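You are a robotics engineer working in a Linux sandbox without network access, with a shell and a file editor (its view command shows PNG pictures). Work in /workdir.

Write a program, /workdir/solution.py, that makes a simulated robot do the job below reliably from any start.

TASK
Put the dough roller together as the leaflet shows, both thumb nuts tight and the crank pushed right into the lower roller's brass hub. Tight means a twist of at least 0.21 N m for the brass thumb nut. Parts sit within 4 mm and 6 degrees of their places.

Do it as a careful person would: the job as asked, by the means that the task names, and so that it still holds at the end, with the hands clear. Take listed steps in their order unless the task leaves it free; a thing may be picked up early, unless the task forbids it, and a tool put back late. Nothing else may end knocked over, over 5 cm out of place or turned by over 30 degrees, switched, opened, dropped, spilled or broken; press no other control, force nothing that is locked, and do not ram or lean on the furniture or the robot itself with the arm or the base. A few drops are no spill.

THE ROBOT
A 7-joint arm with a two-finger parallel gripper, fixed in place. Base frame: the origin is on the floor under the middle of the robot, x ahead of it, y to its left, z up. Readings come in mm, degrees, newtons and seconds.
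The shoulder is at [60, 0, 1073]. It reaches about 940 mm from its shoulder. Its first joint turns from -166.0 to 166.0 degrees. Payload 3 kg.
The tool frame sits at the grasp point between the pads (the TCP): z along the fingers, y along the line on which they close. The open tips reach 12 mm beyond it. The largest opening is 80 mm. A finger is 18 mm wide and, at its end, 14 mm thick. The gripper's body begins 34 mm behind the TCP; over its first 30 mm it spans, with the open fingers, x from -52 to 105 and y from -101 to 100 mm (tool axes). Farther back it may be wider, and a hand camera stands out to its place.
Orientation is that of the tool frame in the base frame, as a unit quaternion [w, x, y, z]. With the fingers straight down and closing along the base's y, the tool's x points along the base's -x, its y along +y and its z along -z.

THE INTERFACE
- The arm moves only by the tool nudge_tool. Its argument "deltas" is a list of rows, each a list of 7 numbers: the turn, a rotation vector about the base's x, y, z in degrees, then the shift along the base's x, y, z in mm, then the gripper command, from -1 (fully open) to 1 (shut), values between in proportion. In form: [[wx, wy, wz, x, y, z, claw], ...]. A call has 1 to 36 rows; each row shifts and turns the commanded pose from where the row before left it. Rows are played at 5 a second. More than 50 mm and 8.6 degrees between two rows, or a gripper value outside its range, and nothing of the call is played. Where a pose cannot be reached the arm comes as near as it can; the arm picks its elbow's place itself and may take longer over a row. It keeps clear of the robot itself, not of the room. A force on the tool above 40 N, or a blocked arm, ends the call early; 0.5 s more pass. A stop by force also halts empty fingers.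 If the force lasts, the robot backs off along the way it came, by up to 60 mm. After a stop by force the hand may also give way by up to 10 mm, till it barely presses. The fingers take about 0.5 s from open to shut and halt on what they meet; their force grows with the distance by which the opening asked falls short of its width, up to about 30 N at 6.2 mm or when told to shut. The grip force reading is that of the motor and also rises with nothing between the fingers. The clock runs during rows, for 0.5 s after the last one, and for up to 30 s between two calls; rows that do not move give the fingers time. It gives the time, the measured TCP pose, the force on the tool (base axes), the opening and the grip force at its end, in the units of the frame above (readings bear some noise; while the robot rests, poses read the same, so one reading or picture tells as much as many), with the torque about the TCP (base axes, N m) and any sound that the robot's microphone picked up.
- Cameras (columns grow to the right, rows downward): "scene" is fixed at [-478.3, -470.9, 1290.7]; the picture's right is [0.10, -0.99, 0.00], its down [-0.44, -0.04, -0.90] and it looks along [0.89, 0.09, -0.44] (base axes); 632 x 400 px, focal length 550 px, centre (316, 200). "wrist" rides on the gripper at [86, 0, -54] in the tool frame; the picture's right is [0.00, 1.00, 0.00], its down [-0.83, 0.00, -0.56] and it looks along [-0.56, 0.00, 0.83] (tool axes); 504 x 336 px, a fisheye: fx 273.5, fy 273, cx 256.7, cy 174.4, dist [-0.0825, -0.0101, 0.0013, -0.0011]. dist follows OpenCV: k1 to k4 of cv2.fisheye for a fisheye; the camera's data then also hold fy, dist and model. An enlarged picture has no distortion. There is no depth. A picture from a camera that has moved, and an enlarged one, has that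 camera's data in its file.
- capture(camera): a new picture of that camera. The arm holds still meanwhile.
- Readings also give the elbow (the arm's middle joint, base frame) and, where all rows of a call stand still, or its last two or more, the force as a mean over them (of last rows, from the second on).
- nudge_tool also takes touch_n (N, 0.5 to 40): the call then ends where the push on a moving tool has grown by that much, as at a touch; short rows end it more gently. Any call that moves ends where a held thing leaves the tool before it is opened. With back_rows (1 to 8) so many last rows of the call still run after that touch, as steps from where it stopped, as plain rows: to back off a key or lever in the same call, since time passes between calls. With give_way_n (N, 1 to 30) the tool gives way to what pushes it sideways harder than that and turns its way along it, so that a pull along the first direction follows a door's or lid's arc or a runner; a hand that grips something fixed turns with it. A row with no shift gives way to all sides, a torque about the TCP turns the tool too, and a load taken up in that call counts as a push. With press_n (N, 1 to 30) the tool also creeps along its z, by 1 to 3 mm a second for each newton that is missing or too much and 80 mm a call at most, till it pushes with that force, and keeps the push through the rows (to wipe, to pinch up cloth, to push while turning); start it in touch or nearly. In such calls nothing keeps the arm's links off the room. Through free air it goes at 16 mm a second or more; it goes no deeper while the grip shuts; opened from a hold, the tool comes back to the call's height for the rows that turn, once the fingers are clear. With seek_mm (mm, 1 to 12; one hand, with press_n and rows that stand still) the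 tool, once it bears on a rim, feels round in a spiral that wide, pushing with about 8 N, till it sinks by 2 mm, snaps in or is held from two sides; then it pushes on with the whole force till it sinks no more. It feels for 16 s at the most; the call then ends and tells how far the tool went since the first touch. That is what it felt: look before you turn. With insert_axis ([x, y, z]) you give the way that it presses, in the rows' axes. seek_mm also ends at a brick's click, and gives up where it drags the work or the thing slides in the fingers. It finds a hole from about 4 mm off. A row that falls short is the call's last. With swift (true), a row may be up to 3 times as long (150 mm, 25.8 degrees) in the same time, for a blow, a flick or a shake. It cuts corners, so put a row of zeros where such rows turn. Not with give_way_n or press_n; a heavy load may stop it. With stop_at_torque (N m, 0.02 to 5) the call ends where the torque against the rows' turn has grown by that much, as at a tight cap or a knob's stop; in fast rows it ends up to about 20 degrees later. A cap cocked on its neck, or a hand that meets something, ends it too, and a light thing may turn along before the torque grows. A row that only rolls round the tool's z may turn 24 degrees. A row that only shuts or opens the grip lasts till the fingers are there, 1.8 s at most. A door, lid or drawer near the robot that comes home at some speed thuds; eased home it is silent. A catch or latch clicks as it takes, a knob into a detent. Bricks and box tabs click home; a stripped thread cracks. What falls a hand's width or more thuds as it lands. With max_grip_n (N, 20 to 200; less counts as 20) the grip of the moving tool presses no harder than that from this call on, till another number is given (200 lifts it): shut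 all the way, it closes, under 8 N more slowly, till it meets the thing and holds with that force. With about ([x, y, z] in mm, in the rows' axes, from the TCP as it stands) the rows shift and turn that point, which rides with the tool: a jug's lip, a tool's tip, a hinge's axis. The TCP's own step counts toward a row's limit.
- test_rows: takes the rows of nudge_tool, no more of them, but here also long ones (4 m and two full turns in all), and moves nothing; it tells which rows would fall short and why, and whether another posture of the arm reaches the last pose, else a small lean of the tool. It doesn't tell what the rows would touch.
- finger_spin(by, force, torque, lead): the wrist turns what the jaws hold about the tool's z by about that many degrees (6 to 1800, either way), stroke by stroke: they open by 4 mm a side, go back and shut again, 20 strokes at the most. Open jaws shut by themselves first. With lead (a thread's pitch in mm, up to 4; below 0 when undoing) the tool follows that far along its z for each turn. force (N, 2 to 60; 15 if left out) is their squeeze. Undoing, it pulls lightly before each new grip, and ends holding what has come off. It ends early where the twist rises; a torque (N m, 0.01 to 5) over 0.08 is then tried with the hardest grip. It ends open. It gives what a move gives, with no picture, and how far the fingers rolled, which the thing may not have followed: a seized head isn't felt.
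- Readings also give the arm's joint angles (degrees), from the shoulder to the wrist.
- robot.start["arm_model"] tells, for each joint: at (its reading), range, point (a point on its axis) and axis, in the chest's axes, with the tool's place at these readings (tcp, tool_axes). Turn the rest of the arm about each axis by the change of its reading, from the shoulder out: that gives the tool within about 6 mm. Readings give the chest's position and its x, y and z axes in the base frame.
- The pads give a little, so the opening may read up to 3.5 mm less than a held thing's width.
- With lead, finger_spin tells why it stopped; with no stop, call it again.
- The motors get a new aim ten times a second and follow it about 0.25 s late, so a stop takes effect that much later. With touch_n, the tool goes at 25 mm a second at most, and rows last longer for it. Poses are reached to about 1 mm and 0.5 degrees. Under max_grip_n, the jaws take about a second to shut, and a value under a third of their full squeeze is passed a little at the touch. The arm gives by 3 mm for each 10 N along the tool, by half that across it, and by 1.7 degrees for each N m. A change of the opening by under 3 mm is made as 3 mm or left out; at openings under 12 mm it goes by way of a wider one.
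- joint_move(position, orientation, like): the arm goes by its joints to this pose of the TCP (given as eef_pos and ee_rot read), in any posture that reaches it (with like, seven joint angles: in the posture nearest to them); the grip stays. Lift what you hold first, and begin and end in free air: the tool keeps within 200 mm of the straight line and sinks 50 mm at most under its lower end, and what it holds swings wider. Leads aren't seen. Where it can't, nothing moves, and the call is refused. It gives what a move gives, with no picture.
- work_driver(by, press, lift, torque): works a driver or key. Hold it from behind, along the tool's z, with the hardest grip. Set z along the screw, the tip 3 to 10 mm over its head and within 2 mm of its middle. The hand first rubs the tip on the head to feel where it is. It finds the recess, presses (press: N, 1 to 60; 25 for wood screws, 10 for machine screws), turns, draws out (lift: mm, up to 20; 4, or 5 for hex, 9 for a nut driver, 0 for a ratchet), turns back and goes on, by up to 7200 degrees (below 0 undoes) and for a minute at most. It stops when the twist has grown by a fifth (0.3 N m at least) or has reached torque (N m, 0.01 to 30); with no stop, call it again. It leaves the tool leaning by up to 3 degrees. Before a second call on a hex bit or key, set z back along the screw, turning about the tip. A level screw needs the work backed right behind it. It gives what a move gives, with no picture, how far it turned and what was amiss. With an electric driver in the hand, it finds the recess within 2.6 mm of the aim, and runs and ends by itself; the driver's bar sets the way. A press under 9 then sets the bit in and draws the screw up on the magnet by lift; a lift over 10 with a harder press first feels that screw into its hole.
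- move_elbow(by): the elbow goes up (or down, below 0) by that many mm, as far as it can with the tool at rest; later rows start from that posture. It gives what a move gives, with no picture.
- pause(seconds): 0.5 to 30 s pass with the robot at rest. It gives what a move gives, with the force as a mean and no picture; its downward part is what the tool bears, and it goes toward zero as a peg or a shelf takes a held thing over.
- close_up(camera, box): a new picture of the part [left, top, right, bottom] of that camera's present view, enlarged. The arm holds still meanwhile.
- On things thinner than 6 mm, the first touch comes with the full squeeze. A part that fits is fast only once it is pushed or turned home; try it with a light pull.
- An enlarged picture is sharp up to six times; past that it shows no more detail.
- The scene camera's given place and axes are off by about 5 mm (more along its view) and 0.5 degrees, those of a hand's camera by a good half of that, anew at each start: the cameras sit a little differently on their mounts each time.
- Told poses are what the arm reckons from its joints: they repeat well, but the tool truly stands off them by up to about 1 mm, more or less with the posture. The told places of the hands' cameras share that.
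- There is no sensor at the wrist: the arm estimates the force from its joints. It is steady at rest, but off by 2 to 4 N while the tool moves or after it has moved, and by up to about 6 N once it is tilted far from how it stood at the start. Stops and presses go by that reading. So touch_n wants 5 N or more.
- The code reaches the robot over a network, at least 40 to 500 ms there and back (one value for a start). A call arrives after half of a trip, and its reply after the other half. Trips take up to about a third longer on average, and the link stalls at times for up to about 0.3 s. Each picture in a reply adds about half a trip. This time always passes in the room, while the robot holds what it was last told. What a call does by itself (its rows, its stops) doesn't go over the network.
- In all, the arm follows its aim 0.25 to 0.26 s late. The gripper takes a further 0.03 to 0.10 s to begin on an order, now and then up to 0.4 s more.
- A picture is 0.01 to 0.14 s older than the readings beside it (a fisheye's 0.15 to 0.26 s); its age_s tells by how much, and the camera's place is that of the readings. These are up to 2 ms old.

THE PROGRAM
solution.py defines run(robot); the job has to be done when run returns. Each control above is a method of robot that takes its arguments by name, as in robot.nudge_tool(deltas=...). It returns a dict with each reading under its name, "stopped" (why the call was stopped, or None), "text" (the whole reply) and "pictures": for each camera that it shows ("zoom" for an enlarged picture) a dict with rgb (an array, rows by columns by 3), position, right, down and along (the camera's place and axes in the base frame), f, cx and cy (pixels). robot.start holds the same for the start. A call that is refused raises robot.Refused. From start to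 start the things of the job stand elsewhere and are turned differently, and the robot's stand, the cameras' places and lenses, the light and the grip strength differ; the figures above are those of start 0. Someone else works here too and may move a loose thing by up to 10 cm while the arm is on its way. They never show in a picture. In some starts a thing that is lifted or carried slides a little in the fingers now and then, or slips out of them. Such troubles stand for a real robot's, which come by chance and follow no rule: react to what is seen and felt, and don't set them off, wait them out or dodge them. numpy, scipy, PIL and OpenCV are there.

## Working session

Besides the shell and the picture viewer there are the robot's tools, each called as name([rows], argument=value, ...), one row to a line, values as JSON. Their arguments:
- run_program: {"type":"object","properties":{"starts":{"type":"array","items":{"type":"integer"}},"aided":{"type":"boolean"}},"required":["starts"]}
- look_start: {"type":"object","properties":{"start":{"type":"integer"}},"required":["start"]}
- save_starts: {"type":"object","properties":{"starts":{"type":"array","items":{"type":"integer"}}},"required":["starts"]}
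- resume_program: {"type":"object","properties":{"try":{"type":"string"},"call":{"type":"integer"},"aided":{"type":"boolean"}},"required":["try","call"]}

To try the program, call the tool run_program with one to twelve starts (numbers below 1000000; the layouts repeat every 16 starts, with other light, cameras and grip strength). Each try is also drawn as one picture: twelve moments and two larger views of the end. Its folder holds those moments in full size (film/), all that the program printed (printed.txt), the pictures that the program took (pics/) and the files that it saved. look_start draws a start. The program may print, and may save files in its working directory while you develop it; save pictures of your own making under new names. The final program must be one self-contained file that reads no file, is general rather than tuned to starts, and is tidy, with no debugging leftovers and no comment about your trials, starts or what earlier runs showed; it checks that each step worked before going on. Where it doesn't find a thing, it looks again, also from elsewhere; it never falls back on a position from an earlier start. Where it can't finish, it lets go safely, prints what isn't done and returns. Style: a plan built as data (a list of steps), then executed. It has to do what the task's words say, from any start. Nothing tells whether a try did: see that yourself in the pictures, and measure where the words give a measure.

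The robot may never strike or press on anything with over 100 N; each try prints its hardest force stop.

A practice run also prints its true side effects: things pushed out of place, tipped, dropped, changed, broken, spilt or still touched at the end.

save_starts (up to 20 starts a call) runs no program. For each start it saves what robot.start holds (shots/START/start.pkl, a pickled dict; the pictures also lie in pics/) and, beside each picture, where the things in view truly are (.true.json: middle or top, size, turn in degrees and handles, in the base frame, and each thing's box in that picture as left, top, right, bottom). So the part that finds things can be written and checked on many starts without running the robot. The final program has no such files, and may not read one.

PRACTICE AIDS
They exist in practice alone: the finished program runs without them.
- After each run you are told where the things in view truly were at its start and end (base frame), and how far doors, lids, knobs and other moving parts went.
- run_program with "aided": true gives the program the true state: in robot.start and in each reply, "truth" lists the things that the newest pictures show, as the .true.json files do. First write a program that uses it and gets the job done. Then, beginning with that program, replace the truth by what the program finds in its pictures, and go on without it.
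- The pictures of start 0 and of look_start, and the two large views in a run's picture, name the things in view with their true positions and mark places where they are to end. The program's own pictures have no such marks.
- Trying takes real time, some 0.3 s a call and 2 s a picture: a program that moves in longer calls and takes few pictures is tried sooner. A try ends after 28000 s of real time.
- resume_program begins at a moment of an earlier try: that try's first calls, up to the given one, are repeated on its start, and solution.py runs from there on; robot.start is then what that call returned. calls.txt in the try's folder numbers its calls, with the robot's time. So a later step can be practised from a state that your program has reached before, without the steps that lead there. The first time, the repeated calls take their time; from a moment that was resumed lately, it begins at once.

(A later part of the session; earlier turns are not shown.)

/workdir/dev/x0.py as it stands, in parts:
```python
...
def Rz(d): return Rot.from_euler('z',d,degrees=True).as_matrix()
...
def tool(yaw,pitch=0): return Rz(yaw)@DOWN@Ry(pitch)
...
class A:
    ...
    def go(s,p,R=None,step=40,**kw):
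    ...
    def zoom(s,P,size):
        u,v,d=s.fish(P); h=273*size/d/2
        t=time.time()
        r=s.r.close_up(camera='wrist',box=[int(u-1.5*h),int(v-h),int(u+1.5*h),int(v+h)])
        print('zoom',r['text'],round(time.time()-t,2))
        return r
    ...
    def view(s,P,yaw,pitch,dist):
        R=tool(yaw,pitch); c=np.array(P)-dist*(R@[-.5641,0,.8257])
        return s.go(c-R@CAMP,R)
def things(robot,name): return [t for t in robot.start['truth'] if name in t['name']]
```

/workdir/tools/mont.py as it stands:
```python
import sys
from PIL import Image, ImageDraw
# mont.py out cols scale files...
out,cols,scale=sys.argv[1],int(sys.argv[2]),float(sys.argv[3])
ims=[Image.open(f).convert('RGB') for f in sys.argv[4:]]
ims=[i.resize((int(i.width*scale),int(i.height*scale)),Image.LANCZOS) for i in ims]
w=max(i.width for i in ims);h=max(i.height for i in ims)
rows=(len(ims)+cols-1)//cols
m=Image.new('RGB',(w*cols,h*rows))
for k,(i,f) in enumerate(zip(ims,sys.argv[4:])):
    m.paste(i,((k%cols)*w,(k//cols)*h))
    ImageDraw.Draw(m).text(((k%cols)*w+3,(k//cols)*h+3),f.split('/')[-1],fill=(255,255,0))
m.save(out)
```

```bash
cd /workdir; head -38 runs/007_start1/printed.txt | cut -c1-170; python3 tools/mont.py /tmp/m.png 4 0.95 runs/007_start1/pics/*zoom.png; python3 -c "
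from PIL import Image
m=Image.open('/tmp/m.png'); w=m.width//4;h=m.height//3
for k in range(12):
    b=((k%4)*w,(k//4)*h,(k%4+1)*w,(k//4+1)*h); m.paste(m.crop(b).rotate(180),b)
m.save('/tmp/m.png')"
```

```text
go [ 403.  382. 1000.] -> [403.9 382.2 999.9] rot err [-0.09 -0.31 -0.08] F [-1.8, -0.3, 2.0] None [54.7, -0.6, -6.7, 130.5, 0.2, 50.3, -11.3] [] 1.34
raw [0 0 0 0 0 0] moved [-0.3  0.2  0.3] [-0.04 -0.16 -0.16] at [ 403.6  382.4 1000.2] [-1.6, -0.3, 2.5] [-0.13, -0.13, 0.05] 3.2
raw [0 0 0 0 0 0] moved [0. 0. 0.] [0. 0. 0.] at [ 403.6  382.4 1000.2] [-1.3, -0.3, 2.7] [-0.14, -0.11, 0.03] 4.2
raw [0 0 0 0 0 0] moved [0. 0. 0.] [0. 0. 0.] at [ 403.6  382.4 1000.2] [-1.5, -0.2, 2.5] [-0.16, -0.11, 0.04] 5.2
raw [0.  0.  0.  0.3 0.  0. ] moved [0. 0. 0.] [0. 0. 0.] at [ 403.6  382.4 1000.2] [-1.3, -0.2, 2.4] [-0.15, -0.1, 0.03] 6.1
raw [0.  0.  0.  0.3 0.  0. ] moved [0. 0. 0.] [0. 0. 0.] at [ 403.6  382.4 1000.2] [-1.3, -0.4, 2.4] [-0.13, -0.09, 0.02] 7.1
raw [0.  0.  0.  0.3 0.  0. ] moved [ 0.4 -0.5  0.1] [0. 0. 0.] at [ 404.   381.9 1000.3] [-1.4, 0.0, 2.6] [-0.1, -0.14, 0.05] 8.0
raw [0.  0.  0.  0.3 0.  0. ] moved [0. 0. 0.] [0. 0. 0.] at [ 404.   381.9 1000.3] [-1.4, -0.1, 2.7] [-0.09, -0.13, 0.05] 9.0
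raw [0.  0.  0.  0.3 0.  0. ] moved [1.  0.9 0.2] [0. 0. 0.] at [ 405.   382.8 1000.5] [-1.4, 0.3, 2.8] [-0.16, -0.28, 0.06] 9.9
raw [0.  0.  0.  0.3 0.  0. ] moved [-0.1  0.  -0.2] [0. 0. 0.] at [ 404.9  382.8 1000.3] [-1.7, -0.6, 2.1] [-0.08, -0.3, 0.06] 10.9
raw [ 0.   0.   0.  -0.3  0.   0. ] moved [0.1 0.  0. ] [0. 0. 0.] at [ 405.   382.8 1000.3] [-1.6, -0.4, 2.0] [-0.08, -0.28, 0.07] 11.9
raw [ 0.   0.   0.  -0.3  0.   0. ] moved [0. 0. 0.] [0. 0. 0.] at [ 405.   382.8 1000.3] [-1.4, -0.4, 1.8] [-0.12, -0.28, 0.07] 12.8
raw [ 0.   0.   0.  -0.3  0.   0. ] moved [-0.5 -0.5 -0.1] [0. 0. 0.] at [ 404.5  382.3 1000.2] [0.1, -0.2, 1.7] [-0.06, -0.16, -0.05] 13.8
raw [ 0.   0.   0.  -0.3  0.   0. ] moved [ 0.   0.  -0.1] [0. 0. 0.] at [ 404.5  382.3 1000.1] [0.0, -0.2, 1.5] [-0.06, -0.16, -0.05] 14.7
raw [ 0.   0.   0.  -0.3  0.   0. ] moved [-0.8  0.3 -0.2] [0. 0. 0.] at [403.7 382.6 999.9] [0.1, -0.2, 1.6] [-0.03, -0.15, -0.1] 15.7
raw [ 0.   0.   0.  -0.3  0.   0. ] moved [0.  0.  0.1] [0. 0. 0.] at [ 403.7  382.6 1000. ] [-0.2, -0.3, 1.6] [-0.03, -0.18, -0.08] 16.6
raw [0 0 0 0 1 0] moved [ 0.   0.  -0.1] [0. 0. 0.] at [403.7 382.6 999.9] [0.0, -0.2, 1.9] [-0.03, -0.18, -0.07] 17.6
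raw [0 0 0 0 1 0] moved [-0.4  1.6  0. ] [0. 0. 0.] at [403.3 384.2 999.9] [-0.1, -0.3, 1.1] [0.08, -0.12, 0.01] 18.6
raw [0 0 0 0 1 0] moved [-0.3  1.3  0.1] [0. 0. 0.] at [ 403.   385.5 1000. ] [-0.2, -0.3, 2.1] [0.02, -0.15, -0.03] 19.6
raw [0 0 0 0 1 0] moved [0.8 1.1 0.1] [0. 0. 0.] at [ 403.8  386.6 1000.1] [-1.0, -0.8, 2.3] [0.09, -0.26, -0.07] 20.5
raw [ 0  0  0  0  0 -1] moved [ 0.  -0.2 -1.2] [0. 0. 0.] at [403.8 386.4 998.9] [-0.6, -0.6, 2.0] [0.0, -0.17, -0.01] 21.5
raw [ 0  0  0  0  0 -1] moved [-0.1 -0.2 -1.1] [0. 0. 0.] at [403.7 386.2 997.8] [-0.9, -0.5, 2.4] [0.0, -0.22, 0.05] 22.4
raw [ 0  0  0  0  0 -1] moved [ 0.1  0.3 -0.8] [0. 0. 0.] at [403.8 386.5 997. ] [-0.8, -0.2, 2.2] [-0.06, -0.14, 0.11] 23.4
raw [ 0  0  0  0  0 -1] moved [ 0.2  0.  -0.9] [0. 0. 0.] at [404.  386.5 996.1] [-0.6, 0.0, 2.3] [-0.07, -0.16, 0.16] 24.4
raw [0.  0.  0.2 0.  0.  0. ] moved [0.1 0.  0. ] [0. 0. 0.] at [404.1 386.5 996.1] [-0.7, 0.0, 2.2] [-0.09, -0.17, 0.19] 25.3
raw [0.  0.  0.2 0.  0.  0. ] moved [0. 0. 0.] [ 0.   -0.    0.41] at [404.1 386.5 996.1] [0.9, -0.6, 2.1] [-0.01, -0.02, 0.11] 26.3
raw [0.  0.  0.2 0.  0.  0. ] moved [0. 0. 0.] [0. 0. 0.] at [404.1 386.5 996.1] [0.8, -0.5, 2.0] [-0.01, -0.06, 0.13] 27.2
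raw [0.  0.  0.2 0.  0.  0. ] moved [0. 0. 0.] [-0.06  0.1   0.57] at [404.1 386.5 996.1] [0.2, 0.3, 1.4] [-0.07, -0.14, 0.1] 28.2
raw [  0   0   0   0   0 -10] moved [ -0.5   0.  -10.1] [0. 0. 0.] at [403.6 386.5 986. ] [-0.1, 0.4, 3.1] [-0.07, 0.02, 0.11] 29.4
raw [  0   0   0   0   0 -10] moved [ -0.1  -0.1 -10.1] [0. 0. 0.] at [403.5 386.4 975.9] [-0.4, -0.4, 2.5] [-0.14, -0.03, 0.09] 30.5
raw [  0   0   0   0   0 -10] moved [ 0.   0.2 -9.7] [0. 0. 0.] at [403.5 386.6 966.2] [-0.5, -0.6, 2.6] [-0.01, 0.04, 0.14] 31.6
raw [  0   0   0   0   0 -10] moved [ -0.1   0.1 -10.4] [0. 0. 0.] at [403.4 386.7 955.8] [-0.8, 0.7, 3.2] [0.05, -0.04, 0.04] 32.8
raw [  0   0   0   0   0 -10] moved [ -0.5  -0.6 -10.1] [0. 0. 0.] at [402.9 386.1 945.7] [-0.3, -0.9, 2.8] [0.0, 0.01, -0.02] 34.0
raw [  0   0   0   0   0 -10] moved [ 0.1  0.1 -9.6] [0. 0. 0.] at [403.  386.2 936.1] [-0.1, 0.4, 1.8] [-0.04, 0.12, 0.16] 35.2
raw [ 0  0  0  0  0 10] moved [0.2 0.5 9.6] [0. 0. 0.] at [403.2 386.7 945.7] [-0.8, -1.2, 0.9] [0.06, -0.02, -0.21] 36.9
raw [ 0  0  0  0  0 10] moved [ 0.1 -0.1  9.8] [0. 0. 0.] at [403.3 386.6 955.5] [-0.7, 0.1, 0.0] [0.06, -0.08, -0.25] 38.7
raw [ 0  0  0  0  0 10] moved [ 0.2 -0.1 10.5] [0. 0. 0.] at [403.5 386.5 966. ] [-0.8, 0.9, -0.1] [-0.11, -0.16, 0.0] 40.4
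raw [ 0  0  0  0  0 10] moved [0.1 0.1 9.4] [0. 0. 0.] at [403.6 386.6 975.4] [-0.6, -0.3, 0.7] [0.02, 0.03, -0.2] 42.2
```

View /tmp/m.png

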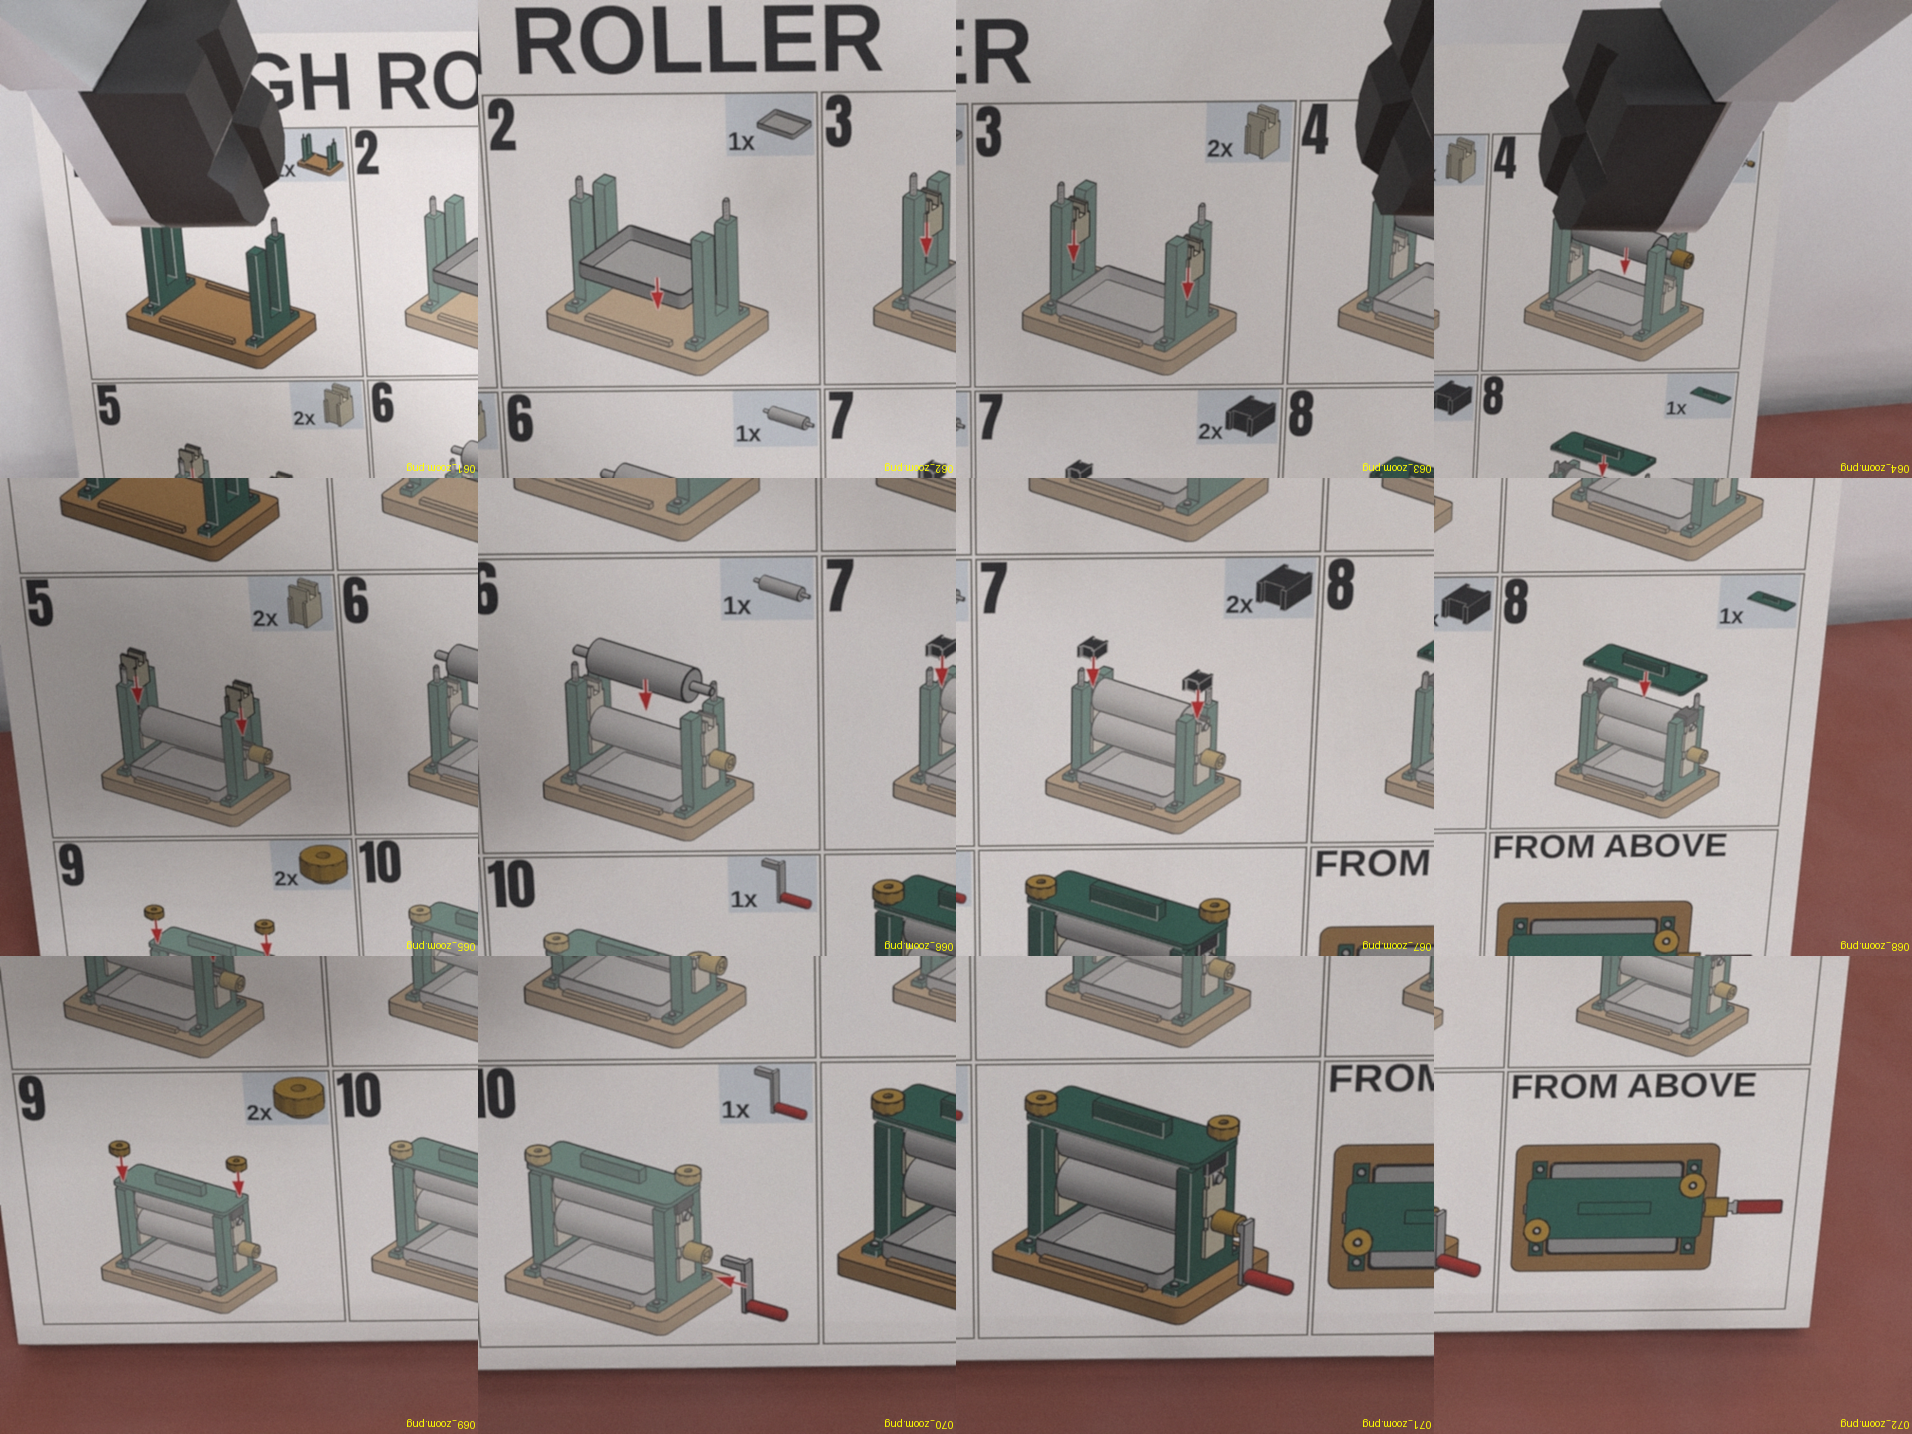

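```bash
cd /workdir; cat dev/x0.py > solution.py; cat >> solution.py <<'EOF'
import json
def run(robot):
    a=A(robot)
    T={}
    def keep(r):
        for t in r['truth']: T[t['name']+str(t['centre'])]=t
    keep(robot.start)
    fr=things(robot,'frame')[0]; F=np.array(fr['centre']); az=np.degrees(np.arctan2(F[1],F[0]-60))
    a0=np.degrees(np.arctan2(a.p[1],a.p[0]-60))
    offs=[-48,-24,0,24,48]
    if a0>az: offs=offs[::-1]
    if a.p[2]<1060: a.go([a.p[0],a.p[1],1060])
    for o in offs:
        p=np.array([60,0,1060])+Rz(az+o)@[500,0,0]
        a.go(p,tool(az+o,18)); keep(robot.capture(camera='wrist'))
    for o in (55,0,-55):
        a.view(F,az+o,0 if o else 15,340)
        keep(a.zoom(F,210))
    json.dump(list(T.values()),open('truth.json','w'))
EOF
```

```text
(no output)
```

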